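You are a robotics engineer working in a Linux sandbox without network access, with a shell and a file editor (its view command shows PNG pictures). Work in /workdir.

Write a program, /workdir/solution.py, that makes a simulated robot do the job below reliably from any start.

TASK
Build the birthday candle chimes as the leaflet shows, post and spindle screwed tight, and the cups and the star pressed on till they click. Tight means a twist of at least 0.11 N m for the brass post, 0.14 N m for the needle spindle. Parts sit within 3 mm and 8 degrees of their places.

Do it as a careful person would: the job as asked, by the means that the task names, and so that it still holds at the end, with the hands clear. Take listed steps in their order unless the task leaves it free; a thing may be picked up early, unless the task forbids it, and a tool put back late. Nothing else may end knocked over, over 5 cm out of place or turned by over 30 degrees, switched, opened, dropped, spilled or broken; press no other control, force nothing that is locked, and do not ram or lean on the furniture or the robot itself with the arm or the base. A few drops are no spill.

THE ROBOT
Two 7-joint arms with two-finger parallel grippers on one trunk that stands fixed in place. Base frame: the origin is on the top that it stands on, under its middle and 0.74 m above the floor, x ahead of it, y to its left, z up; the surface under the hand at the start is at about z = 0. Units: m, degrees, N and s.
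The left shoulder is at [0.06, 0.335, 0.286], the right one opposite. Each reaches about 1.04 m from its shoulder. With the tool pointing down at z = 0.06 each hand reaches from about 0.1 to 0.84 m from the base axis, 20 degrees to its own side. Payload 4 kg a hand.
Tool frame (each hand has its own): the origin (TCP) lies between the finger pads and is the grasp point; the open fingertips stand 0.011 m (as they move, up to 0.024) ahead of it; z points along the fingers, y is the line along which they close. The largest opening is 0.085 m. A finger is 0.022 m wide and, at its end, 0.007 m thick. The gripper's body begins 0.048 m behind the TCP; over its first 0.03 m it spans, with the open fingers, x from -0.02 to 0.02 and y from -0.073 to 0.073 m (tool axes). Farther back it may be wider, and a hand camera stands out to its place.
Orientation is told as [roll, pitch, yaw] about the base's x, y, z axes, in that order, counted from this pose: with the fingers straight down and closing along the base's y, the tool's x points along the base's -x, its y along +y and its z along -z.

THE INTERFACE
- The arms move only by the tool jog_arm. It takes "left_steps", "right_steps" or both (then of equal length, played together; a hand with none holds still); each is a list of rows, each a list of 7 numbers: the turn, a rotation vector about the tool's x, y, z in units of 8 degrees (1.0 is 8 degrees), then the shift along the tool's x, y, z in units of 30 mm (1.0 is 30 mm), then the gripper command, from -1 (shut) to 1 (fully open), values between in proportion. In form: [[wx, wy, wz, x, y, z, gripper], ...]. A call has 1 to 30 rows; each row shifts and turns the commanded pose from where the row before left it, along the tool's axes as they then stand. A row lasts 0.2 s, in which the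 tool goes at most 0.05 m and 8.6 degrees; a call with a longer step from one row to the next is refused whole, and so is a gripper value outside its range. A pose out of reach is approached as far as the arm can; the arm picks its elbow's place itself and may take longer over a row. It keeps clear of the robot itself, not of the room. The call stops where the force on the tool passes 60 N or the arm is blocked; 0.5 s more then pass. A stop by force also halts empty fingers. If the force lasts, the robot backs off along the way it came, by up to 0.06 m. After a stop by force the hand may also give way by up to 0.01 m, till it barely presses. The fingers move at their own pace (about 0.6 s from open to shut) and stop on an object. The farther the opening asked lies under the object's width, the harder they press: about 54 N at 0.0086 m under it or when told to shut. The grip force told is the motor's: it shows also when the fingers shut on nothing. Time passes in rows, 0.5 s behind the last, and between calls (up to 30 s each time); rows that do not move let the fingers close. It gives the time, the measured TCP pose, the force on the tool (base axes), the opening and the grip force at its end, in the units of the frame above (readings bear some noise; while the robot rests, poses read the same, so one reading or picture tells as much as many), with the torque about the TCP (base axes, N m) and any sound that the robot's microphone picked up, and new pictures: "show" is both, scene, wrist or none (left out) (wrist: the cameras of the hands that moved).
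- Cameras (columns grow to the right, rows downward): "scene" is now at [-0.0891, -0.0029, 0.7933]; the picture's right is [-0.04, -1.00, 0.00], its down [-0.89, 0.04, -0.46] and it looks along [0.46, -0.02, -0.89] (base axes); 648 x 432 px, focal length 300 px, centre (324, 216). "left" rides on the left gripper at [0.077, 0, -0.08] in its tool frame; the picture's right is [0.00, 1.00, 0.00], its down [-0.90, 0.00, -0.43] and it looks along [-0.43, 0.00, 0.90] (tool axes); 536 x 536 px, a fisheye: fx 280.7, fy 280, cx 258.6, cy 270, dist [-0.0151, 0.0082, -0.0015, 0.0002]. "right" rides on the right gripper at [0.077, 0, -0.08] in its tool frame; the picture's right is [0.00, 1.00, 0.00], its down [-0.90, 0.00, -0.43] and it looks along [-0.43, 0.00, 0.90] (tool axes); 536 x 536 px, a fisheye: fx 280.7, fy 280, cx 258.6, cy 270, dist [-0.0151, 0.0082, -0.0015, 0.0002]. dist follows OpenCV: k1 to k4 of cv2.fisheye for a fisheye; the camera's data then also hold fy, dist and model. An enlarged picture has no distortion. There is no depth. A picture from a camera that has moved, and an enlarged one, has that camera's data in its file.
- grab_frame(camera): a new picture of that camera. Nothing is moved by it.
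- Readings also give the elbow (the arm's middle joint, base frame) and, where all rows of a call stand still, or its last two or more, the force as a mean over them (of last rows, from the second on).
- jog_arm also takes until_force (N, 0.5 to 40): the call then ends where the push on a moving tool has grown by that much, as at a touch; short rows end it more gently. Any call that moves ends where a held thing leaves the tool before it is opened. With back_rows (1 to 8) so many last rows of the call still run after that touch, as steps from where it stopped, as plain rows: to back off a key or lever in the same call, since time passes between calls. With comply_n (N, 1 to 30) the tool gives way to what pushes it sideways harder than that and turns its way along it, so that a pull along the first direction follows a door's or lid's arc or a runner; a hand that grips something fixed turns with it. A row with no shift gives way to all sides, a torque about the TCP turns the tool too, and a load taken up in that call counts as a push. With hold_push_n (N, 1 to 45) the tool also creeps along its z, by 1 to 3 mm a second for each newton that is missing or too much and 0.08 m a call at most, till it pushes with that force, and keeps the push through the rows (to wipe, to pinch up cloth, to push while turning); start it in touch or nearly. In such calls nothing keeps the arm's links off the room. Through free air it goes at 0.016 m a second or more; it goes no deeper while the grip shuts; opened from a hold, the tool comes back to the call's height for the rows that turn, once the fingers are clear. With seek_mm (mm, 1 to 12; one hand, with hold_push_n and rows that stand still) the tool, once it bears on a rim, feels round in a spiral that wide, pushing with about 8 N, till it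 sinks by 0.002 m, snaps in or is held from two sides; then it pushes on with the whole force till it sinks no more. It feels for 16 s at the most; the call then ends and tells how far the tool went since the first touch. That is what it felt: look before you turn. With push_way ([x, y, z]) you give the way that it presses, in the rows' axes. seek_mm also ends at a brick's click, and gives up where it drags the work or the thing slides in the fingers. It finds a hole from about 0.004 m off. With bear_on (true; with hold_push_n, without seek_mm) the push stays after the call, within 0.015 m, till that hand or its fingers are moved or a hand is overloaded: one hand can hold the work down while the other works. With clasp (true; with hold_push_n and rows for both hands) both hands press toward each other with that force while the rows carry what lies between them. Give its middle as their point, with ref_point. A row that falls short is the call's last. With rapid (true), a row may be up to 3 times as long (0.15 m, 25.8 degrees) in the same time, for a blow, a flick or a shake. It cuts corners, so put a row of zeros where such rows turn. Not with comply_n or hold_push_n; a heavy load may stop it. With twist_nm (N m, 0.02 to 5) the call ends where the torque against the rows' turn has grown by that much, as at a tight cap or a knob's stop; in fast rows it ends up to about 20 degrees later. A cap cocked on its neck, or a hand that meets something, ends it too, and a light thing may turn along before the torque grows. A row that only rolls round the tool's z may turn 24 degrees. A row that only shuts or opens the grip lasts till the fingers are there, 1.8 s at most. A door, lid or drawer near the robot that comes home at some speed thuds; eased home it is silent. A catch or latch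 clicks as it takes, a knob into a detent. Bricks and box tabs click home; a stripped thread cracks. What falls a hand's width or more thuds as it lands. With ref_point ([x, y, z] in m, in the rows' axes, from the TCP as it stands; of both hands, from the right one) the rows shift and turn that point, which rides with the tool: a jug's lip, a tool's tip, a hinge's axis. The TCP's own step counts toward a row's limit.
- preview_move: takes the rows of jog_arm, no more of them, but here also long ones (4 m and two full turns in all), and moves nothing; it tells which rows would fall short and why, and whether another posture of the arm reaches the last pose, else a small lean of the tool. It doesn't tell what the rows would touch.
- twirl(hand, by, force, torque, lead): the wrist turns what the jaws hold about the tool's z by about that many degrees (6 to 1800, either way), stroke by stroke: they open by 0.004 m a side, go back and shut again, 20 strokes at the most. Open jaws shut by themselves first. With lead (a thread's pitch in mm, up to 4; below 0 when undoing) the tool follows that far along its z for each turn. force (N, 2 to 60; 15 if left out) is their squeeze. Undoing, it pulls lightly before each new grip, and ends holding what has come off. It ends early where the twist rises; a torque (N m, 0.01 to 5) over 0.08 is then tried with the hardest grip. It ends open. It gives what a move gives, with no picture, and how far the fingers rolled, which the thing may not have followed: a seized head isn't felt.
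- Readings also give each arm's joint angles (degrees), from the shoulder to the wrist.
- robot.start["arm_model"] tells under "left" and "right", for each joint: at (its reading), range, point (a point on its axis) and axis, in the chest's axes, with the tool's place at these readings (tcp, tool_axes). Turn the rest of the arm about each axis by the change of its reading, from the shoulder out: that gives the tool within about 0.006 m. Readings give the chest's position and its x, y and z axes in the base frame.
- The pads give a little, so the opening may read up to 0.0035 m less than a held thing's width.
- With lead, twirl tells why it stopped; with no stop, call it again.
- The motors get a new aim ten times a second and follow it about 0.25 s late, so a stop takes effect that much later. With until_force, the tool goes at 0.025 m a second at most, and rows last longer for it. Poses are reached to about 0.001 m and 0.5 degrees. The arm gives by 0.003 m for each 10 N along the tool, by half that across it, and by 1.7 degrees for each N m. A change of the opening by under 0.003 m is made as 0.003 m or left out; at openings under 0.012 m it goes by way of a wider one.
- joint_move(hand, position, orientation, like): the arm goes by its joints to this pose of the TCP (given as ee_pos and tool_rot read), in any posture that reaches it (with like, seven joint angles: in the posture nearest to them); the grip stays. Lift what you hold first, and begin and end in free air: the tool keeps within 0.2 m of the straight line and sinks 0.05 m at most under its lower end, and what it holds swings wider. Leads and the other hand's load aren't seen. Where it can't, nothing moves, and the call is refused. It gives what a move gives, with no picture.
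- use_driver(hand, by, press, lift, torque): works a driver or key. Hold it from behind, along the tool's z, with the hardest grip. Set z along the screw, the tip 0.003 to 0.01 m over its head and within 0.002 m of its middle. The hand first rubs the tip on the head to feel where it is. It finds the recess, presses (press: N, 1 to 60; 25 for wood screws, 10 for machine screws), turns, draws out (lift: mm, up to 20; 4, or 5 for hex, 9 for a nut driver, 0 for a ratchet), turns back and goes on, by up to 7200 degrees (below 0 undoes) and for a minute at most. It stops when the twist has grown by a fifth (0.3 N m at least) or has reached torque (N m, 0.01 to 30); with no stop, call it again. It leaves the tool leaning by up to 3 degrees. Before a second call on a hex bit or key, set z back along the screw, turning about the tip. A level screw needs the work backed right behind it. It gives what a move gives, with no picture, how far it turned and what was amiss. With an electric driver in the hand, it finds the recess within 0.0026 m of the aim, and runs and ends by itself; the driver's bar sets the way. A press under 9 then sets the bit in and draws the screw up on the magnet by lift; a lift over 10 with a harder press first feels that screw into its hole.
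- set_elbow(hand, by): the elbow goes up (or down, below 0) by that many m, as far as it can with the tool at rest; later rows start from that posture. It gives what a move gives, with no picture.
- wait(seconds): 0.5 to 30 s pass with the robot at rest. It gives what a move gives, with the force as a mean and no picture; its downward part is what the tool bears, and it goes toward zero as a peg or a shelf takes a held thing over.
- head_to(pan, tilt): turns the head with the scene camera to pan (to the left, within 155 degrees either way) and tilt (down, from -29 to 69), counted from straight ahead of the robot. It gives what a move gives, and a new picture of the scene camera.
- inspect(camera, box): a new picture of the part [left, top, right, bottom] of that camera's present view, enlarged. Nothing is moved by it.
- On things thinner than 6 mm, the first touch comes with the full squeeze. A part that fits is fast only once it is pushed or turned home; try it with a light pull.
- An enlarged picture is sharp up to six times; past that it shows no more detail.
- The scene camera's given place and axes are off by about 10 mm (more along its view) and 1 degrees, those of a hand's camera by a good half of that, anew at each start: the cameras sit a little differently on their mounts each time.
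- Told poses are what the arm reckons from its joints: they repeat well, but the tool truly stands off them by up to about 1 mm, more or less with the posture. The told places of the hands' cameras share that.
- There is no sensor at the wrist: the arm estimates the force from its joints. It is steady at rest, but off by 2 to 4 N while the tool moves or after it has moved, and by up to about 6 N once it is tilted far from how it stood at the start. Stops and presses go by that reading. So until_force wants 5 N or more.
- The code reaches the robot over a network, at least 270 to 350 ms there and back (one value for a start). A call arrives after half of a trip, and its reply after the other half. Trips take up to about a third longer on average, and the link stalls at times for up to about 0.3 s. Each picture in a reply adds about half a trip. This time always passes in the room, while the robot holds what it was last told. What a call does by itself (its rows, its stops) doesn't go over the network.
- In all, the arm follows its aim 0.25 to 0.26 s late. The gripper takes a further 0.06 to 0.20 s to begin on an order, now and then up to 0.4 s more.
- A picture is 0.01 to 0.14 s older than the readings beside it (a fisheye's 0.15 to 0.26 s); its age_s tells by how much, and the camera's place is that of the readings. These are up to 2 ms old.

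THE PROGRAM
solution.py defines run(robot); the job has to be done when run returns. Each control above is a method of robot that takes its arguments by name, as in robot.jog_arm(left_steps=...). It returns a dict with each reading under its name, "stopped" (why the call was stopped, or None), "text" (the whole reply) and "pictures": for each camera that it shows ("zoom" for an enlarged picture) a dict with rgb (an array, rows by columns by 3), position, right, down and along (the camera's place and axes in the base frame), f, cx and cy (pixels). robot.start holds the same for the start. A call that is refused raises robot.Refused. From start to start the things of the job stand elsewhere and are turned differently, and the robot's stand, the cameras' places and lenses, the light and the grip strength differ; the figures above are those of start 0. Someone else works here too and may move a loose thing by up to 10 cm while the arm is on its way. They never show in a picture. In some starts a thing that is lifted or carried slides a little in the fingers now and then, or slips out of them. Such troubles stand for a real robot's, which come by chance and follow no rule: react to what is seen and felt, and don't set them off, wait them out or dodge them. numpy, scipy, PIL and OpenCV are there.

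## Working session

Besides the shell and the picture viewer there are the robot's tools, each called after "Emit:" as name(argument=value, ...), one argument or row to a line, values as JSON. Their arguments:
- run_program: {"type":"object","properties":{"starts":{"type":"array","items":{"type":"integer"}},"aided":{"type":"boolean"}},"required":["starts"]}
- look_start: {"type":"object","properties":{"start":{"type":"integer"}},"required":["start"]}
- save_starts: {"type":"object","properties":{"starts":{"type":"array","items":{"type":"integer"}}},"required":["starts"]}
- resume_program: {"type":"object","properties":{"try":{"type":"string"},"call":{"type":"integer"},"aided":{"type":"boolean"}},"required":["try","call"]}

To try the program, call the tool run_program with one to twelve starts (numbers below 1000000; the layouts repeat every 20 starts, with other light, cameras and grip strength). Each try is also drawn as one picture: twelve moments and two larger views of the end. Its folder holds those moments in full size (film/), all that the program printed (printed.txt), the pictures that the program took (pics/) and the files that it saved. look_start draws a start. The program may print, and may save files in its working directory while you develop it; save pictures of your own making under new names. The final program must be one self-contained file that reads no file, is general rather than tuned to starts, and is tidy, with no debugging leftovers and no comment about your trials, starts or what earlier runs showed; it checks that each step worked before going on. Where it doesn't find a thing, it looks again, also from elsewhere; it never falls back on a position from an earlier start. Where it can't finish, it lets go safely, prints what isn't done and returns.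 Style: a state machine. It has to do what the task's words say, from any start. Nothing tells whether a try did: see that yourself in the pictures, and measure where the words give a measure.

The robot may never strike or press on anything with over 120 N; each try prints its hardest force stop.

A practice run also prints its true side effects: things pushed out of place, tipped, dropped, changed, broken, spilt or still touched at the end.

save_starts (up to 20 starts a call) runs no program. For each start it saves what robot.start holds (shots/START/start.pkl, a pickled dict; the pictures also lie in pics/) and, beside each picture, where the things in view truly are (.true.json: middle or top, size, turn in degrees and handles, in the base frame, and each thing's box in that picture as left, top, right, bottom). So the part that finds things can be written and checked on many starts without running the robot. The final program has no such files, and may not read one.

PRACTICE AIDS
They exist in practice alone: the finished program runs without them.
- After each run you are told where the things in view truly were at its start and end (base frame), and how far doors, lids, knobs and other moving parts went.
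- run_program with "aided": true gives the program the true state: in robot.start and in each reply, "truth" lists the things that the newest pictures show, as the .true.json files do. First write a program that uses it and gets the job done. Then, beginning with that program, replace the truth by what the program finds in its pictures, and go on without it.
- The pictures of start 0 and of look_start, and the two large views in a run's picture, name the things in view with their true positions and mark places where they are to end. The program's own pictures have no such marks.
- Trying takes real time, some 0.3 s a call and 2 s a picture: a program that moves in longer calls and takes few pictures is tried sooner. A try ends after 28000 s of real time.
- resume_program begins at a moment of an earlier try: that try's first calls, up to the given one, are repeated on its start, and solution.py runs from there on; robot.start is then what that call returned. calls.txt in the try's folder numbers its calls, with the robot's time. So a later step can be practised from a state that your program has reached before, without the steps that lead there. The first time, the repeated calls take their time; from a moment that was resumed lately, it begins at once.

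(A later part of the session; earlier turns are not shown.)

```bash
cd /workdir; cat dev/src/d_vision.py dev/src/e_fit.py dev/src/f_search.py
```

```text
# Seeing

class View:
    """A pinhole picture and the pose of its camera: x right, y down, z along the view."""

    def __init__(self, rgb, pose, focal, centre):
        self.rgb, self.focal, self.centre = rgb, focal, np.array(centre)
        self.pose, self.back, self.eye = pose, inv(pose), pose[:3, 3]
        self.size = np.array(rgb.shape[1::-1])
        self.gradients = {}
        self.hiders = []

    def project(self, points):
        local = apply(self.back, points)
        return local[..., :2] / np.maximum(local[..., 2:], MM) * self.focal + self.centre

    def on_level(self, pixels, height):
        """The points at that height which the pixels show."""
        rays = np.c_[(pixels - self.centre) / self.focal, np.ones(len(pixels))] @ self.pose[:3, :3].T
        return self.eye + rays * (height - self.eye[2]) / rays[:, 2:]

    def frames(self, points):
        pixels = self.project(points)
        return ((pixels > 3) & (pixels < self.size - 4)).all(-1)

    def sees(self, points):
        seen = self.frames(points)
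        for shape, pose in self.hiders:
            back = inv(pose)
            seen[seen] = ~shape.hides(apply(back, points[seen]), apply(back, self.eye))
        return seen

    def gradient(self, blur):
        if blur not in self.gradients:
            lab = cv2.GaussianBlur(cv2.cvtColor(self.rgb.astype(np.float32) / 255, cv2.COLOR_RGB2Lab), (0, 0), blur)
            across, down = (cv2.Scharr(lab, -1, k, 1 - k, scale=blur / 32) for k in (1, 0))
            pairs = (across, across), (across, down), (down, down)
            self.gradients[blur] = np.dstack([np.einsum("ijk,ijk->ij", a, b) for a, b in pairs])
        return self.gradients[blur]

    def colours(self, points):
        columns, rows = np.clip(self.project(points) + 0.5, 0, self.size - 1).astype(int).T
        return self.rgb[rows, columns]


def edge_strength(tensor, nx, ny):
    """How much more the colour changes along the normal than across it."""
    xx, xy, yy = tensor[..., 0], tensor[..., 1], tensor[..., 2]
    along = np.maximum(xx * (nx * nx) + xy * (2 * nx * ny) + yy * (ny * ny), 0)
    return np.maximum(np.sqrt(along) - np.sqrt(np.maximum(xx + yy - along, 0)), 0)


def from_above(views, low, high, pixel):
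    """Pictures from one eye, joined into the straight-down view of the table between two corners."""
    eye = views[0].eye
    size = np.ceil((np.array(high) - low)[::-1] / pixel).astype(int)
    pose = frame(eye, np.c_[-Y, -X, -Z])
    joined = View(np.zeros((*size[::-1], 3), np.uint8), pose, eye[2] / pixel, (high - eye[:2])[::-1] / pixel)
    corners = np.array([(0, 0), (1, 0), (1, 1), (0, 1)], np.float32) * size.astype(np.float32)
    for view in sorted(views, key=lambda v: v.focal):
        warp = cv2.getPerspectiveTransform(view.project(joined.on_level(corners, 0)).astype(np.float32), corners)
        shrink = view.focal / joined.focal
        source = cv2.GaussianBlur(view.rgb, (0, 0), 0.35 * shrink) if shrink > 1.3 else view.rgb
        covered = cv2.warpPerspective(np.full(view.size[::-1], 255, np.uint8), warp, size) == 255
        joined.rgb[covered] = cv2.warpPerspective(source, warp, size)[covered]
    return joined


Fit = namedtuple("Fit", "pose information score")
FINE = 0.8 * MM


def known_to(shift, turn, axes=HERE, lever=(0, 0, 0)):
    """The information matrix of a pose known to so many mm and degrees, at a lever from its origin."""
    change = np.eye(6)
    change[:3, 3:] = np.cross(np.eye(3), lever).T
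    change = np.kron(np.eye(2), axes[:3, :3].T) @ change
    return change.T / np.r_[np.ones(3) * shift * MM, np.ones(3) * np.radians(turn)] ** 2 @ change


def loosened(information, shift, turn):
    return inv(inv(information) + inv(known_to(shift, turn)))


def find_edges(shape, pose, view, reach):
    """Looks for the picture's edges across those of the shape.

    Gives the edge points, how each moves in the picture, how far off the clearest edges lie there
    and how clear they are. Lengths in the picture are counted in units of the reach.
    """
    pixel = norm(apply(pose, shape.middle) - view.eye) / view.focal
    reach = max(reach / pixel, 3)
    points, ways = shape.edges(apply(inv(pose), view.eye), max(shape.radius / 20, 3 * pixel))
    points, ways = apply(pose, points), ways @ pose[:3, :3].T
    seen = view.sees(points) & (norm(np.cross(ways, unit(points - view.eye)), axis=1) > 0.25)
    points, ways = points[seen], ways[seen]
    if not len(points):
        return points, ways, np.zeros((0, 4)), np.zeros((0, 4))
    pixels, local = view.project(points), apply(view.back, points)
    normals = unit(view.project(points + 0.1 * MM * ways) - pixels)[:, ::-1] * [1, -1]
    steps = np.linspace(-1, 1, int(np.clip(3 * reach, 13, 61)))
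    probes = (pixels[:, None] + reach * steps[:, None] * normals[:, None]).astype(np.float32)
    tensor = cv2.remap(view.gradient(1.2 if reach < 25 else 2.4), probes, None, cv2.INTER_LINEAR)
    strength = edge_strength(tensor, normals[:, :1], normals[:, 1:])
    left, middle, right = strength[:, :-2], strength[:, 1:-1], strength[:, 2:]
    crests = middle * ((middle >= left) & (middle > right))
    best = np.arange(len(points))[:, None], np.argsort(-crests)[:, :4]
    share = (left - right)[best] / np.minimum((left - 2 * middle + right)[best], -1e-6) / 2
    offsets = steps[1 + best[1]] + np.clip(share, -0.5, 0.5) * (steps[1] - steps[0])
    slopes = np.c_[normals, -(normals * local[:, :2]).sum(1) / local[:, 2]] * view.focal / local[:, 2:] / reach
    return points, slopes @ view.pose[:3, :3].T, offsets, crests[best] ** 2 / (crests[best] ** 2 + 0.5)


def fit(shape, expected, prior, views, reach=4 * MM):
    """The pose near the expected one at which the shape's edges lie on those of the pictures.

    Each round follows many starts at once, since like edges lie side by side. The shape's size is
    free by a little, so that it is not trusted too far as a sign of distance. The score is the
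    share of the edges that were found.
    """
    pose, chance, votes = expected, np.random.default_rng(0), 60
    weights = np.diag([0] * 6 + [0.005 ** -2])
    weights[:6, :6] = prior
    for width in [reach, *np.geomspace(reach, FINE, 1 + math.ceil(math.log2(reach / FINE)))]:
        points, slopes, offsets, clear = map(np.concatenate, zip(*(find_edges(shape, pose, v, width) for v in views)))
        if len(points) < 12:
            return Fit(expected, prior, 0)
        growth = (slopes * (points - apply(pose, shape.middle))).sum(1)
        jacobian = np.c_[slopes, np.cross(points - pose[:3, 3], slopes), growth]
        drift = np.r_[between(expected, pose), 0]
        scatter = np.linalg.cholesky(inv(weights + 25 * jacobian.T @ jacobian / len(points)))
        steps = chance.normal(size=(40, 7)) @ scatter.T * np.linspace(0, 1.5, 40)[:, None]
        for tolerance in np.geomspace(0.35, max(0.08, 0.3 * FINE / width), 7):
            misfit = offsets - (steps @ jacobian.T)[..., None]
            match = clear * np.exp(-0.5 * (misfit / tolerance) ** 2)
            weighted = jacobian.T * match.max(2)[:, None] * votes / len(points) / tolerance ** 2
            normal = weighted @ jacobian + weights
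            targets = offsets[np.arange(len(points)), match.argmax(2)]
            steps = np.linalg.solve(normal, weighted @ targets[..., None] - (weights @ drift)[:, None])[..., 0]
        scores = match.max(2).mean(1)
        best = np.argmax(votes * scores - ((steps + drift) @ weights * (steps + drift)).sum(1) / 2)
        pose = nudge(pose, steps[best, :6])
    return Fit(pose, inv(inv(normal[best])[:6, :6]), scores[best])


def camera_error(views, fits):
    """How a hand camera sits off its told pose, and the pose of the flat-lying thing it saw."""
    scales = [np.linalg.cholesky(loosened(found.information, 0.4, 0.06)).T for found in fits]

    def poses(guess):
        return nudge(HERE, guess[:6]), frame([*guess[6:8], 0], rot("z", guess[8]))

    def misfit(guess):
        error, pose = poses(guess)
        seen = [view.pose @ inv(error) @ view.back @ pose for view in views]
        return np.r_[guess[:3] / 0.01, guess[3:6] / 0.02,
                     np.ravel([scale @ between(f.pose, s) for scale, f, s in zip(scales, fits, seen)])]

    first = fits[0].pose
    guess = np.r_[np.zeros(6), first[:2, 3], heading(first[:, 0])]
    return poses(least_squares(misfit, guess, x_scale=[MM] * 8 + [0.1], loss="soft_l1").x)


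def tints_of(rgb):
    """For each of the parts' colours, how well each pixel has it, from 0 to 1."""
    red, green, blue = np.log(cv2.GaussianBlur(rgb, (0, 0), 0.8).astype(np.float32) + 2).transpose(2, 0, 1)
    green, blue, lit = green - red, blue - green, red > 3
    yellow = green - blue / 2.2
    wood = np.median(yellow[lit & (blue < -0.4)]) if (lit & (blue < -0.4)).any() else 0
    margins = [(yellow - wood - 0.08) / 0.08, np.minimum(-0.66 - green, green - blue + 0.1) / 0.12,
               np.minimum(-0.72 - green, blue - green) / 0.12, np.minimum(blue + 0.36, 0.08 - blue) / 0.1,
               (blue - 0.02) / 0.08]
    return np.clip(0.5 + np.array(margins), 0, 1) * lit


def edge_maps(view):
    """For each of eight directions, how clear an edge lies at or beside each pixel, from 0 to 1."""
    maps = []
    for nx, ny in ring(1, np.arange(8) * 22.5).astype(np.float32):
        strength = edge_strength(view.gradient(1.0), nx, ny)
        step = np.array([round(ny), round(nx)])
        crest = (strength >= np.roll(strength, step, (0, 1))) & (strength >= np.roll(strength, -step, (0, 1)))
        clear = crest * strength ** 2 / (strength ** 2 + 1)
        maps.append(np.maximum(cv2.dilate(clear, np.ones((3, 3))), 0.5 * cv2.dilate(clear, np.ones((5, 5)))))
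    return np.array(maps)


def resting(kind, turn, level):
    """The pose of a part so turned, with its middle over the origin and its lowest point at the level."""
    middle = turn @ kind.shape.middle
    return frame([-middle[0], -middle[1], level - (kind.shape.points @ turn[2]).min()], turn)


@functools.cache
def template(shape, way):
    """Sixty of the edge points that are seen from afar along this way, and their directions."""
    way = unit(np.array(way))
    points, ways = shape.edges(shape.middle + 0.35 * way, shape.radius / 20)
    length = np.cumsum(norm(np.cross(ways, way), axis=1))
    chosen = np.searchsorted(length, (np.arange(60) + 0.5) / 60 * length[-1])
    return points[chosen], ways[chosen]


def match(kind, pose, view, maps, tile):
    """Slides a resting part over a straight-down view's edge maps. Yields the scores and poses at the peaks."""
    margin = (maps.shape[1] - view.size[1]) // 2
    windows = np.lib.stride_tricks.sliding_window_view(maps, (tile, tile), (1, 2))
    height = np.median(apply(pose, kind.shape.points)[:, 2])

    def placed(pixel):
        return frame(view.on_level(np.array([pixel]), height)[0] * [1, 1, 0]) @ pose

    for corner in itertools.product(*(range(0, size, tile - 2) for size in view.size)):
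        centred = placed(np.add(corner, tile // 2))
        way = unit((view.eye - apply(centred, kind.shape.middle)) @ pose[:3, :3])
        points, ways = template(kind.shape, tuple(np.round(7 * way)))
        pixels, ahead = view.project(apply(centred, [points, points + MM * ways]))
        directions = np.round(heading((ahead - pixels).T) / 22.5 + 4).astype(int) % 8
        columns, rows = np.clip(pixels + 0.5 + margin - tile // 2, 0, np.array(windows.shape[2:0:-1]) - 1).astype(int).T
        scores = windows[directions, rows, columns].sum(0, dtype=np.uint16)
        least = 0.35 * 255 * len(points)
        if scores.max() > least:
            peaks = (scores > least) & (scores == cv2.dilate(scores, np.ones((9, 9))))
            for row, column in np.argwhere(peaks[1:-1, 1:-1]) + 1:
                yield scores[row, column] / 255 / len(points), placed(np.add(corner, (column, row)))


class Sight:
    """The pictures taken from one place, of the table about a spot."""

    def __init__(self, views, spot, span):
        self.views = views
        self.overhead = functools.cache(lambda pixel: from_above(views, spot[:2] - span, spot[:2] + span, pixel))
        self.edges = functools.cache(lambda pixel: edge_maps(self.overhead(pixel)))
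        self.tints = functools.cache(lambda pixel: tints_of(self.overhead(pixel).rgb))

    def cards(self, pixel):
        """The outlines, in pixels, of the leaflets that stand behind the work."""
        view = self.overhead(pixel)
        white = np.uint8(self.tints(pixel)[WHITE] > 0.9)
        white[max(0, int(view.project([0.46, 0, 0])[1])):] = 0
        for step, size in (cv2.MORPH_CLOSE, 0.006), (cv2.MORPH_OPEN, 0.018):
            white = cv2.morphologyEx(white, step, np.ones([int(size / pixel) | 1] * 2))
        outlines = cv2.findContours(white, cv2.RETR_EXTERNAL, cv2.CHAIN_APPROX_SIMPLE)[0]
        return [cv2.convexHull(outline)[:, 0] for outline in outlines if cv2.contourArea(outline) * pixel ** 2 > 0.001]

    def card_points(self):
        """Points on the leaflets, which lean back from their lower edges."""
        feet = [self.overhead(0.00125).on_level(outline, 0) for outline in self.cards(0.00125)]
        feet = np.vstack([np.zeros((0, 3)), *(along_lines(foot, np.roll(foot, 1, 0), 0.008)[0] for foot in feet)])
        return (feet + np.arange(0, 0.28, 0.008)[:, None, None] * [0.35, 0, 1]).reshape(-1, 3)

    def candidates(self, kind, rests, known):
        """Scores and rough poses of what looks like the kind and is none of the known things."""
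        pixel = 0.00125 if kind.shape.radius < 0.06 else 0.0025
        view = self.overhead(pixel)
        tint = cv2.dilate(self.tints(pixel)[list(kind.tints)].max(0), np.ones((5, 5)))
        taken = np.zeros(tint.shape, np.uint8)
        cv2.fillPoly(taken, self.cards(pixel), 1)
        for thing in known:
            pixels = view.project(thing.points[view.frames(thing.points)])
            taken[tuple(pixels.round().astype(int).T[::-1])] = thing.kind not in (BASE, BOARD, RACK)
        taken = cv2.dilate(taken, np.ones((5, 5)))
        maps = np.pad(np.uint8(self.edges(pixel) * (55 + 200 * tint) * (1 - 0.8 * taken)), ((0, 0), (150, 150), (150, 150)))
        for rest in rests:
            period = 360 if any(rest) else kind.period
            sway = kind.shape.radius * (1 if kind.period else np.sin(np.radians(rest[1])))
            for yaw in np.linspace(0, period, int(np.radians(period) * sway / (3.5 * pixel)) + 1, endpoint=False):
                pose = resting(kind, rot("xyz", [*rest, yaw]), 0.006)
                heights = apply(pose, kind.shape.points)[:, 2]
                tile = int(np.clip(1.5 * (view.eye[2] - heights.mean()) / heights.std(), 20, 112))
                yield from match(kind, pose, view, maps, tile)


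def on_level(kind, pose, eye, level):
    """The pose moved along the line of sight till the part's lowest point is at the level."""
    way = apply(pose, kind.shape.middle) - eye
    return frame(way / way[2] * (level - apply(pose, kind.shape.points)[:, 2].min())) @ pose


def discover(kind, count, rests, sights, known):
    """Up to so many things of the kind in the sights, apart from the known ones."""
    rough = [(score, pose, sight) for sight in sights for score, pose in sight.candidates(kind, rests, known)]
    rough.sort(key=lambda candidate: -candidate[0])
    tried, fits = [], []
    for score, pose, sight in rough:
        marks = apply(pose, [kind.shape.middle, kind.shape.middle + 0.02 * Z])
        if len(tried) == 5 + 3 * count or score < 0.6 * rough[0][0]:
            break
        if all(other is not sight or norm(marks - them, axis=1).max() > 0.007 for other, them in tried):
            tried.append((sight, marks))
            prior = known_to([5, 5, 10], [12, 12, 8], lever=pose[:3, :3] @ kind.shape.middle)
            found = fit(kind.shape, pose, prior, [view for view in sight.views if view.frames(marks).any()] or sight.views)
            fits.append((score + found.score, Thing(kind, found.pose, found.information)))
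    things = []
    for score, thing in sorted(fits, key=lambda found: -found[0]):
        thing.score = score
        if all(norm(thing.middle[:2] - other.middle[:2]) > 0.02 for other in things):
            things.append(thing)
    return things
```

```bash
cd /workdir; cat dev/data.py dev/survey_exp.py dev/recorder.py dev/logs.py; cat /tmp/s4.py /tmp/r1.py
```

```text
import sys,glob,json,pickle; sys.path.insert(0,'/workdir/dev')
from logs import load,rgb
from mont import mont
def build(*names):
    src=''.join(open(f).read() for f in sorted(glob.glob('/workdir/dev/src/*.py')) if not names or f.split('/')[-1][0] in names)
    return src
exec(compile(build(),'src','exec'))
np.set_printoptions(suppress=True,linewidth=170,precision=3)
def told(p): return frame(p['position'],Rotation.from_matrix(np.c_[p['right'],p['down'],p['along']]).as_matrix())
def mk(p,fix=HERE): 
    rgb(p); return View(p['rgb'],told(p)@fix,p['f'],(p['cx']-.5,p['cy']-.5))
RUNS={int(r.split('start')[-1]):r for r in glob.glob('/workdir/runs/01[89]_*')}
def zooms(s): return [r[2]['pictures']['zoom'] for r in load(RUNS[s]) if r[0]=='inspect']
def truths(s):
    th={}
    for c in ['scene','left','right']:
        for t in json.load(open(f'/workdir/shots/{s%20}/pics/000_{c}.true.json'))['things']: th[(t['name'],tuple(t['centre']))]=t
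    return list(th.values())
def overheads(s,fix=(HERE,HERE),pixel=0.00075):
    z=zooms(s); return [from_above([mk(p,fix[k>0]) for p in z[4*k:4*k+4]],np.array([0.06,y-0.27]),np.array([0.62,y+0.27]),pixel) for k,y in enumerate((0.42,0,-0.43))]
def overlay(shape,pose,view,img=None,scale=1,col=(0,255,0),gap=None):
    im=cv2.resize(view.rgb[...,::-1],None,fx=scale,fy=scale,interpolation=cv2.INTER_CUBIC) if img is None else img
    p,_=shape.edges(apply(inv(pose),view.eye),gap or 4*norm(pose[:3,3]-view.eye)/view.focal/scale); P=apply(pose,p); P=P[view.sees(P)]
    for u,v in (view.project(P)+.5)*scale-.5: cv2.circle(im,(int(u*16),int(v*16)),10,col,-1,cv2.LINE_AA,4)
    return im
DOWN=np.diag([-1.,1,-1])
CAM=frame([0.077,0,-0.0804], Rotation.from_matrix(np.array([[0,1,0],[-0.9026,0,-0.4305],[-0.4305,0,0.9026]]).T).as_matrix())
import os
FIXES=pickle.load(open('/workdir/dev/fixes.pkl','rb'))
def zooms(s):
    last={}; z=[]
    for name,args,rep,*_ in load(RUNS[s]):
        last.update({a:b for a,b in rep.items() if a!='pictures'})
        if name=='inspect':
            h=args['camera']; p=rep['pictures']['zoom']
            if h!='scene': p['tool']=frame(last[h+'_ee_pos'],rot('xyz',last[h+'_tool_rot'])@DOWN)
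            z.append(p)
    return z
def mk(p,fix=HERE): return View(rgb(p)['rgb'],p['tool']@CAM@fix,p['f'],(p['cx']-.5,p['cy']-.5))
def stations(s):
    z=zooms(s); return [[mk(p,FIXES[s][k>0]) for p in z[4*k:4*k+4]] for k in range(3)]
NAMES=dict(base='base',post='post',cup='cup',candle='chime candle',bracket='bracket',spindle='spindle',bell='copper bell',wheel='wheel',star='star')
def true_of(s,kind): return [t for t in truths(s) if NAMES[kind.name] in t['name']]
def wrap(a): return (a+180)%360-180
SH={'left':np.array([0.06,0.335,0.286]),'right':np.array([0.06,-0.335,0.286])}
def wrist(T): return T[:3,3]-0.3095*T[:3,2]
def j7(h,T):
    d=wrist(T)-SH[h]; L=np.linalg.norm(d); u=d/L; a=(0.421**2-0.3145**2+L*L)/(2*L); n=np.array([0,0,1.])-u*u[2]; n/=np.linalg.norm(n)
    f=d-a*u-n*np.sqrt(max(0.421**2-a*a,0)); b=np.cross(f,T[:3,2])
    return np.degrees(np.arctan2(-b@T[:3,0],-b@T[:3,1]))
def swing(v): return Rot.from_rotvec(v).as_matrix()
def split(T):
    b=-T[:3,2]; ax=np.cross([0,0,1.],b); s=np.linalg.norm(ax); v=ax/(s+1e-9)*np.arctan2(s,b[2]); M=swing(-v)@T[:3,:3]@DOWN
    return v,np.degrees(np.arctan2(M[1,0],M[0,0]))
def arc(h,A,B,turns,n=5):
    (va,ya),(vb,yb)=split(A),split(B); pa,pb=(wrist(T)-SH[h] for T in (A,B)); ca,cb=complex(*pa[:2]),complex(*pb[:2]); out=[]
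    for t in np.linspace(0,1,n+1)[1:]:
        R=swing(va+t*(vb-va))@rot('z',ya+t*(wrap(yb-ya)+360*turns))@DOWN
        c=(abs(ca)+t*(abs(cb)-abs(ca)))*np.exp(1j*(np.angle(ca)+t*(np.angle(cb)-np.angle(ca))))
        p=SH[h]+[c.real,c.imag,0]+0.3095*R[:,2]; p[2]=A[2,3]+t*(B[2,3]-A[2,3]); out.append(frame(p,R))
    return out
def transit(A,B,lift=None):
    a=A.aim if lift is None else up(A.aim,max(0,lift-A.aim[2,3])); now=A['joint angles'][6]*(-1 if A.h=='right' else 1); opts=[]
    for turns in (0,1,-1):
        path=[a]+arc(A.h,a,B,turns,6); j=np.unwrap([j7(A.h,T) for T in path],period=360); opts.append((abs(now+j[-1]-j[0]),path))
    opts.sort(key=lambda o:o[0])
    for _,path in opts[:2]:
        if A.ok(*path):
            A.go(*path,step=0.048); return True
        print('  no:',A.why[:200])
    return False
def window(A,Pt,size):
    q=(inv(A.pose@CAM)@[*Pt,1])[:3]; k=size/2/q[2]; c=q[:2]/q[2]+k*np.array([[-1,-1],[1,-1],[-1,1],[1,1]]); r=np.linalg.norm(c,axis=1,keepdims=True)
    uv=c*np.arctan(r)/r*280+[258.6,270]; m=uv.mean(0); half=max(45,(np.abs(uv-m)).mean()); m=np.clip(m,half,536-half)
    return A.r.inspect(camera=A.h,box=[int(m[0]-half),int(m[1]-half),int(m[0]+half),int(m[1]+half)])
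def run(robot):
    global x_
    x=x_=X(robot); L,R=x.L,x.R
    base=[t for t in (robot.start['truth']['things'] if isinstance(robot.start['truth'],dict) else robot.start['truth']) if 'base' in t['name']][0]['centre']; B=np.array([*base[:2],0.02])
    for A,y in ((L,0.42),(R,0.),(R,-0.43)):
        if not transit(A,P([0.283,y,0.33],[0,0,180]),0.3): A.jm(P([0.283,y,0.33],[0,0,180]))
        for dx in (0.2,0.43):
            for dy in (-0.125,0.125): window(A,[dx,y+dy,0],0.3 if dx<0.3 else 0.25)
    robot.grab_frame(camera='scene'); robot.inspect(camera='scene',box=[162,40,486,256])
    for A,park in ((L,0.55),(R,-0.55)):
        az=np.degrees(np.arctan2(*(B-SH[A.h])[1::-1]))
        for rel,tilt,d in [(-95,15,0.27),(-30,-8,0.27),(30,0,0.19),(95,15,0.27)]:
            Rm=rot('z',az+180+rel)@rot('y',-tilt)@DOWN
            T=lookpose(B,d,R2rpy(Rm),10)
            if T[2,3]<0.14: T=lookpose(B,d+0.14-T[2,3],R2rpy(Rm),10)
            if transit(A,T): window(A,B,0.2)
        if A is L: transit(A,P([0.3,park,0.33],[0,0,180]),0.25)


import pickle as _pickle, time as _time
class Recorder:
    def __init__(self, robot):
        self._robot, self.start, self.Refused = robot, robot.start, robot.Refused
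        self._file = open('log.pkl', 'wb'); self._note('start', {}, robot.start)
    def _note(self, name, args, reply):
        slim = dict(reply)
        if slim.get('pictures'):
            slim['pictures'] = {k: {a: b for a, b in p.items() if a != 'rgb'} for k, p in slim['pictures'].items()}
        _pickle.dump((name, args, slim, _time.time(), _time.process_time()), self._file); self._file.flush()
    def __getattr__(self, name):
        def call(**args):
            try:
                reply = getattr(self._robot, name)(**args)
            except self.Refused as refusal:
                self._note(name, args, {'refused': str(refusal)}); raise
            self._note(name, args, reply)
            return reply
        return call
_run = run
def run(robot):
    _run(Recorder(robot))
import pickle,glob,cv2,numpy as np,os
def load(run, pictures=True):
    out=[]; f=open(run+'/log.pkl','rb')
    while True:
        try: out.append(pickle.load(f))
        except (EOFError,pickle.UnpicklingError): break
    if pictures:
        import json
        files={}
        for j in sorted(glob.glob(run+'/pics/*.json'),key=lambda s:int(os.path.basename(s).split('_')[0])):
            if not j.endswith('.true.json'):
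                d=json.load(open(j)); files.setdefault((os.path.basename(j).split('_')[1][:-5],tuple(np.round(d['position'],4)),round(d['f'],1),round(d['cx'],1),round(d['cy'],1)),[]).append(j[:-5]+'.png')
        for rec in out:
            for k,p in (rec[2].get('pictures') or {}).items():
                l=files.get((k,tuple(np.round(p['position'],4)),round(p['f'],1),round(p['cx'],1),round(p['cy'],1)))
                if l: p['file']=l.pop(0)
    return out
def rgb(p):
    if 'rgb' not in p: p['rgb']=cv2.imread(p['file'])[...,::-1].copy()
    return p
exec(open('/workdir/dev/data.py').read())
import time
from multiprocessing import Pool
def work(s):
    S=[Sight(v,np.array([0.33,y]),0.27) for v,y in zip(stations(s),(0.42,0,-0.43))]; known=[]; out=f'{s} cards {[len(x.cards(0.00125)) for x in S]}'
    for kind in (BASE,WHEEL,BRACKET,POST,CANDLE,BELL,CUP,SPINDLE,STAR):
        t0=time.time(); tr=true_of(s,kind); F=discover(kind,len(tr),kind.rests[:kind.usual],S,known); known+=F[:len(tr)]
        out+=f' | {kind.name[:4]} {time.time()-t0:.0f}s'
        ok=[min(norm(t.middle[:2]-q['centre'][:2]) for q in tr)<0.012 for t in F]
        out+=f" {min(t.score for t in F[:len(tr)]):.2f}"+('' if all(ok[:len(tr)]) and len(F)>=len(tr) else 'BAD')+(f"/{F[len(tr)].score:.2f}" if len(F)>len(tr) else '')
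    return out,[(t.kind.name,t.pose) for t in known]
if __name__=='__main__':
    with Pool(2) as pool:
        R={}
        for s,(o,k) in zip(sorted(RUNS),pool.imap(work,sorted(RUNS))): print(o,flush=True); R[s]=k
    pickle.dump(R,open('/tmp/found.pkl','wb'))
exec(open('/workdir/dev/data.py').read())
F0=pickle.load(open('/workdir/dev/fix0.pkl','rb'))
def pv(path,h='R'):
    p=pickle.load(open(f'/workdir/runs/{path}.pkl','rb')); return View(p['rgb'],told(p)@F0[h],p['f'],(p['cx']-.5,p['cy']-.5))
def show(k,T,V,prior,reach=3*MM):
    f=fit(k.shape,T,prior,V,reach); print(k.name,f.pose[:3,3],angle(f.pose[:3,2],Z).round(1),round(f.score,2)); return [overlay(k.shape,f.pose,v,gap=0.0012) for v in V],f.pose
if __name__=='__main__':
  ims=[]
  ims+=show(BRACKET,frame([0.256,-0.177,0.022],rot('z',-97)),[pv(f'007_start0/bracket{i}') for i in range(3)],known_to([3,3,.5],[.5,.5,3]))[0]
  ims+=show(CANDLE,frame([0.365,0.207,0.006]),[pv(f'007_start0/candle{i}','L') for i in range(3)],known_to([3,3,.5],[1,1,3]))[0]
  mont(ims,'/tmp/a.png',3,536)
```

```bash
cd /workdir; ls runs runs/010* runs/011* runs/016* runs/017* | head -150; cat dev/lib1.py; cat dev/mont.py; head -40 layouts.txt
```

```text
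runs:
002_start1
003_start0
004_start0
005_start0
006_start0
007_start0
008_start0
009_start0
010_start0
011_start0
012_start0
013_start0
014_start0
015_start0
016_start0
017_start0
018_start1
018_start2
018_start3
018_start4
018_start5
018_start6
019_start10
019_start11
019_start12
019_start13
019_start14
019_start15
019_start16
019_start17
019_start18
019_start7
019_start8
019_start9

runs/010_start0:
bover.pkl
bover.png
brk.pkl
brk.png
btouch.pkl
btouch.png
calls.txt
cover0.pkl
cover0.png
ctouch0.pkl
ctouch0.png
done0.pkl
done0.png
film
film.png
h.pkl
h.png
over0.pkl
over0.png
pics
printed.txt
solution.py
touch0.pkl
touch0.png

runs/011_start0:
calls.txt
film
film.png
h.pkl
h.png
pics
printed.txt
rel.pkl
solution.py
sp0.pkl
sp0.png
sp1.pkl
sp1.png
sp2.pkl
sp2.png
sp3.pkl
sp3.png
spgrip.pkl
spgrip.png
spheld.pkl
spheld.png
spover.pkl
spover.png
sptouch.pkl
sptouch.png

runs/016_start0:
bell0.pkl
bell0.png
bell_fit.png
bell_held.pkl
bell_held.png
bell_over.pkl
bell_over.png
bell_touch.pkl
bell_touch.png
calls.txt
film
film.png
h.pkl
h.png
pics
printed.txt
solution.py
wheel0.pkl
wheel0.png
wheel1.pkl
wheel1.png
wheel_fit.png
wheel_held.pkl
wheel_held.png
wheel_on.pkl
wheel_on.png
wheel_over.pkl
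wheel_over.png
wheel_touch.pkl
wheel_touch.png

runs/017_start0:
board0.pkl
board0.png
board1.pkl
board1.png
calls.txt
film
film.png
h.pkl
h.png
pics
printed.txt
solution.py
star0.pkl
star0.png
star_done.pkl
star_done.png
star_fit.png
star_free.pkl
star_free.png
star_grip.pkl
star_grip.png
star_held.pkl
star_held.png
star_heldfit.png
star_over.pkl
star_over.png
star_pre.pkl
star_pre.png
import numpy as np, cv2, pickle
from scipy.spatial.transform import Rotation as Rot
DOWN = np.diag([-1., 1., -1.])
def frame(p=(0,0,0), R=None):
    T = np.eye(4); T[:3,3] = p
    if R is not None: T[:3,:3] = R
    return T
def rot(axis, deg): return Rot.from_euler(axis, deg, degrees=True).as_matrix()
def rpy2R(rpy): return rot('xyz', rpy) @ DOWN
def R2rpy(R): return Rot.from_matrix(R @ DOWN).as_euler('xyz', degrees=True)
def P(p, rpy=(0,0,0)): return frame(p, rpy2R(rpy))
def up(T, dz): 
    T = T.copy(); T[2,3] += dz; return T
inv = np.linalg.inv
CAM = frame([0.077,0,-0.08], np.array([[0,1,0],[-0.9026,0,-0.4305],[-0.4305,0,0.9026]]).T)
class Arm:
    def __init__(s, x, h):
        s.x, s.h, s.r = x, h, x.r; s.aim = s.pose; s.g = 1.
    def __getitem__(s, k): return s.x.last[s.h+'_'+k]
    @property
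    def pose(s): return P(s['ee_pos'], s['tool_rot'])
    def rows(s, path, step=0.04, dang=8., start=None):
        A = s.aim if start is None else start; out = []
        for B in path:
            rv = Rot.from_matrix(A[:3,:3].T @ B[:3,:3]).as_rotvec(); d = B[:3,3]-A[:3,3]
            n = int(max(1, np.ceil(np.linalg.norm(d)/step), np.ceil(np.degrees(np.linalg.norm(rv))/dang)))
            for i in range(n):
                Rc = A[:3,:3] @ Rot.from_rotvec(rv*i/n).as_matrix()
                out.append([float(v) for v in (*(np.degrees(rv)/n/8), *(Rc.T@d/n/0.03), s.g)])
            A = B
        return out
    def go(s, *path, step=0.04, w=None, **kw):
        if w is not None: s.g = float(np.clip(w/0.0425-1,-1,1))
        rows = s.rows(path, step)
        while rows:
            rep = s.x.up(s.r.jog_arm(**{s.h+'_steps': rows[:30]}, **kw)); rows = rows[30:]
            if rep['stopped']: break
        s.aim = path[-1]
        if rep['stopped'] or 'hold_push_n' in kw or np.linalg.norm(s.pose[:3,3]-s.aim[:3,3])>0.01: s.aim = s.pose
        return rep
    def grip(s, w):
        s.g = float(np.clip(w/0.0425-1,-1,1))
        return s.x.up(s.r.jog_arm(**{s.h+'_steps': [[0,0,0,0,0,0,s.g]]}))
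    def ok(s, *path):
        t = s.r.preview_move(**{s.h+'_steps': s.rows(path, 4, 100)})['text']; s.why = t
        return 'every row is in reach' in t
    def jm(s, T, like=None):
        kw = {} if like is None else dict(like=like)
        rep = s.x.up(s.r.joint_move(hand=s.h, position=T[:3,3].tolist(), orientation=R2rpy(T[:3,:3]).tolist(), **kw)); s.aim = T
        return rep
    def travel(s, T, H=0.25):
        A = s.aim; a = up(A, max(0,H-A[2,3])); b = up(T, max(0,H-T[2,3]))
        if s.ok(T) and H==0: return s.go(T)
        if s.ok(a,b,T): return s.go(a,b,T)
        print('  preview:', s.why[:300])
        s.go(a); 
        try: s.jm(b)
        except s.r.Refused as e: print('REFUSED', e); return None
        return s.go(T)
    def zoom(s, Pt, size, name=None):
        q = (inv(s.pose@CAM) @ [*Pt,1])[:3]; r = np.hypot(q[0],q[1]); th = np.arctan2(r,q[2])
        u,v = 258.6+280*th*q[0]/r, 270+280*th*q[1]/r; k = max(45, size/np.linalg.norm(q)*140)
        u = np.clip(u,k,536-k); v = np.clip(v,k,536-k)
        z = s.r.inspect(camera=s.h, box=[int(u-k),int(v-k),int(u+k),int(v+k)])
        pic = z['pictures']['zoom']; pic['tool'] = s.pose; pic['width'] = s['width']; pic['truth'] = z.get('truth')
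        if name: save(name, pic)
        return pic
    def say(s, tag, rep=None):
        extra = ''
        if rep is not None:
            extra = ' | '.join(l for l in rep['text'].split('\n') if not l.startswith(('left_','right_','chest','head pan','time:')) and 'joints allow' not in l)
        print(tag, s.x.last['time'], s['ee_pos'], s['tool_rot'], 'F', s['contact_force'], 'T', s['ft_torque'], 'w', s['width'], s['finger_force'], extra)
class X:
    def __init__(s, robot):
        s.r = robot; s.last = dict(robot.start); s.L = Arm(s,'left'); s.R = Arm(s,'right')
    def up(s, rep):
        s.last.update(rep); return rep
    def head(s, Pt, size, name):
        p = s.last.get('scenepic') or s.r.grab_frame(camera='scene')['pictures']['scene']; s.last['scenepic']=p
        d = np.array(Pt)-p['position']; z = d@p['along']; u = p['cx']+p['f']*d@p['right']/z; v = p['cy']+p['f']*d@p['down']/z; k = max(36,size/z*p['f']/2)
        r = s.r.inspect(camera='scene', box=[int(u-1.5*k),int(v-k),int(u+1.5*k),int(v+k)]); save(name, r['pictures']['zoom']); return r.get('truth')
def lookpose(Pt, dist, rpy, off=0.):
    R = rpy2R(rpy); a = rot('y', off) @ CAM[:3,2]
    return frame(np.array(Pt) - R@(CAM[:3,3] + a*dist), R)
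def save(name, pic):
    cv2.imwrite(name+'.png', pic['rgb'][..., ::-1]); pickle.dump(pic, open(name+'.pkl','wb'))
def show_truth(t, keys):
    t = t['things'] if isinstance(t, dict) else t
    for q in t or []:
        if any(k in q['name'] for k in keys): print('   truth', q['name'], q['centre'], q['yaw'], q['tilt'], q['foot_top_z'])
def axes_from(z, x):
    z = np.array(z,float); z/=np.linalg.norm(z); x = np.array(x,float); x = x - z*(x@z); x/=np.linalg.norm(x)
    return np.c_[x, np.cross(z,x), z]
def lean(az, tilt, camup):
    h = np.array([np.cos(np.radians(az)), np.sin(np.radians(az)), 0]); t=np.radians(tilt)
    back = h*np.sin(t)+np.array([0,0,np.cos(t)])
    return axes_from(-back, (-h*np.cos(t)+np.array([0,0,np.sin(t)]))*(1 if camup else -1))
def backoff(T, d): return T@frame([0,0,-d])
import cv2, numpy as np, sys
def mont(files, out, cols=3, size=500, flip=False, label=True):
    ims=[]
    for f in files:
        im=cv2.imread(f) if isinstance(f,str) else f
        if flip: im=im[::-1,::-1]
        s=size/max(im.shape[:2]); im=cv2.resize(im,None,fx=s,fy=s,interpolation=cv2.INTER_AREA if s<1 else cv2.INTER_CUBIC)
        c=np.zeros((size,size,3),np.uint8); c[:min(size,im.shape[0]),:min(size,im.shape[1])]=im[:size,:size]
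        if label and isinstance(f,str): cv2.putText(c,f.split('/')[-1][:-4],(4,16),0,0.5,(255,255,255),1)
        ims.append(c)
    while len(ims)%cols: ims.append(np.zeros((size,size,3),np.uint8))
    cv2.imwrite(out,np.vstack([np.hstack(ims[i:i+cols]) for i in range(0,len(ims),cols)]))
if __name__=='__main__':
    mont(sys.argv[4:],sys.argv[1],int(sys.argv[2]),abs(int(sys.argv[3])),int(sys.argv[3])<0)
--- 0 [0.5162, 0.5178, 0.2753] [0.3737, -0.0436, 0.3275] [-2.3, 62.3] [-0.0891 -0.0029  0.7933] 300.5 280.7 280.7 [-0.0001, -0.0001, 0.2856]
   blue chime base [0.216, 0.05, 0.019] [0.17, 0.17, 0.038] 171.0 0 {}
   brass candle cup [0.182, 0.217, 0.017] [0.036, 0.036, 0.033] 95.0 0 {}
   brass candle cup [0.197, 0.421, 0.017] [0.036, 0.036, 0.033] 106.0 0 {}
   brass candle cup [0.348, 0.437, 0.015] [0.036, 0.036, 0.033] -27.0 41 {}
   brass candle cup [0.441, 0.328, 0.017] [0.036, 0.036, 0.033] -118.0 0 {}
   brass post [0.346, -0.143, 0.061] [0.022, 0.022, 0.097] -97.0 0 {}
   brass vane wheel [0.416, -0.301, 0.053] [0.128, 0.128, 0.094] -91.0 7 {}
   copper bell [0.199, -0.207, 0.016] [0.036, 0.036, 0.02] 64.0 21 {}
   copper bell [0.468, -0.134, 0.016] [0.036, 0.036, 0.02] 99.0 23 {}
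   needle spindle [0.234, -0.419, 0.008] [0.022, 0.022, 0.088] 11.0 97 {}
   candle [0.358, 0.387, 0.051] 0   candle [0.361, 0.327, 0.051] 0   candle [0.363, 0.267, 0.051] 0   candle [0.365, 0.207, 0.051] 0   steel bell bracket [0.256, -0.177, 0.039] [0.104, 0.022, 0.034] -97.0 0 {}
   yellow star [0.313, -0.151, 0.018] [0.038, 0.014, 0.048] 92.0 97 {}
--- 1 [0.5349, 0.0954, 0.2666] [0.4702, -0.2716, 0.3429] [-17.1, 57.6] [-0.086  -0.0228  0.7995] 279.1 280.7 280.7 [-0.0001, 0.0001, 0.2858]
   blue chime base [0.384, -0.153, 0.019] [0.17, 0.17, 0.038] -97.0 0 {}
   brass candle cup [0.14, 0.068, 0.015] [0.036, 0.036, 0.033] -120.0 42 {}
   brass candle cup [0.235, -0.046, 0.017] [0.036, 0.036, 0.033] -103.0 0 {}
   brass candle cup [0.375, 0.229, 0.017] [0.036, 0.036, 0.033] 147.0 0 {}
   brass candle cup [0.478, 0.099, 0.017] [0.036, 0.036, 0.033] -126.0 0 {}
   brass post [0.336, -0.31, 0.061] [0.022, 0.022, 0.097] -91.0 0 {}
   brass vane wheel [0.365, -0.531, 0.053] [0.128, 0.128, 0.094] -17.0 7 {}
   copper bell [0.25, -0.198, 0.01] [0.036, 0.036, 0.02] -64.0 0 {}
   copper bell [0.413, -0.422, 0.022] [0.036, 0.036, 0.02] 28.0 0 {}
   needle spindle [0.185, -0.224, 0.008] [0.022, 0.022, 0.088] -82.0 97 {}
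   candle [0.262, 0.023, 0.051] 0   candle [0.281, 0.08, 0.051] 0   candle [0.3, 0.137, 0.051] 0   candle [0.318, 0.194, 0.051] 0   steel bell bracket [0.25, -0.353, 0.039] [0.104, 0.022, 0.034] -91.0 0 {}
   yellow star [0.209, -0.277, 0.006] [0.038, 0.014, 0.048] -60.0 97 {}
--- 2 [0.4231, 0.1801, 0.3212] [0.4351, -0.1484, 0.3253] [-9.2, 63.6] [-0.0917 -0.0111  0.7918] 294.6 280.7 280.7 [-0.0001, -0.0, 0.2859]
   blue chime base [0.219, -0.095, 0.019] [0.17, 0.17, 0.038] -86.0 0 {}
   brass candle cup [0.137, 0.097, 0.017] [0.036, 0.036, 0.033] 0.0 0 {}
   brass candle cup [0.208, 0.321, 0.017] [0.036, 0.036, 0.033] -61.0 0 {}
   brass candle cup [0.362, 0.141, 0.017] [0.036, 0.036, 0.033] -92.0 0 {}
   brass candle cup [0.426, 0.146, 0.017] [0.036, 0.036, 0.033] -23.0 0 {}
   brass post [0.294, -0.305, 0.061] [0.022, 0.022, 0.097] -94.0 0 {}
   brass vane wheel [0.313, -0.471, 0.065] [0.128, 0.128, 0.094] -94.0 0 {}
   copper bell [0.117, -0.255, 0.01] [0.036, 0.036, 0.02] -47.0 0 {}
   copper bell [0.139, -0.501, 0.01] [0.036, 0.036, 0.02] 93.0 0 {}
   needle spindle [0.415, -0.465, 0.015] [0.022, 0.022, 0.088] 34.0 107 {}
   candle [0.297, 0.044, 0.051] 0   candle [0.304, 0.104, 0.051] 0   candle [0.31, 0.163, 0.051] 0   candle [0.317, 0.223, 0.051] 0   steel bell bracket [0.206, -0.344, 0.039] [0.104, 0.022, 0.034] -94.0 0 {}
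   yellow star [0.444, -0.068, 0.006] [0.038, 0.014, 0.048] 131.0 97 {}
--- 3 [0.4619, 0.2854, 0.2497] [0.4506, -0.0913, 0.2532] [3.9, 63.3] [-0.0907  0.0047  0.7921] 296.9 280.7 280.7 [0.0, 0.0001, 0.2858]
```

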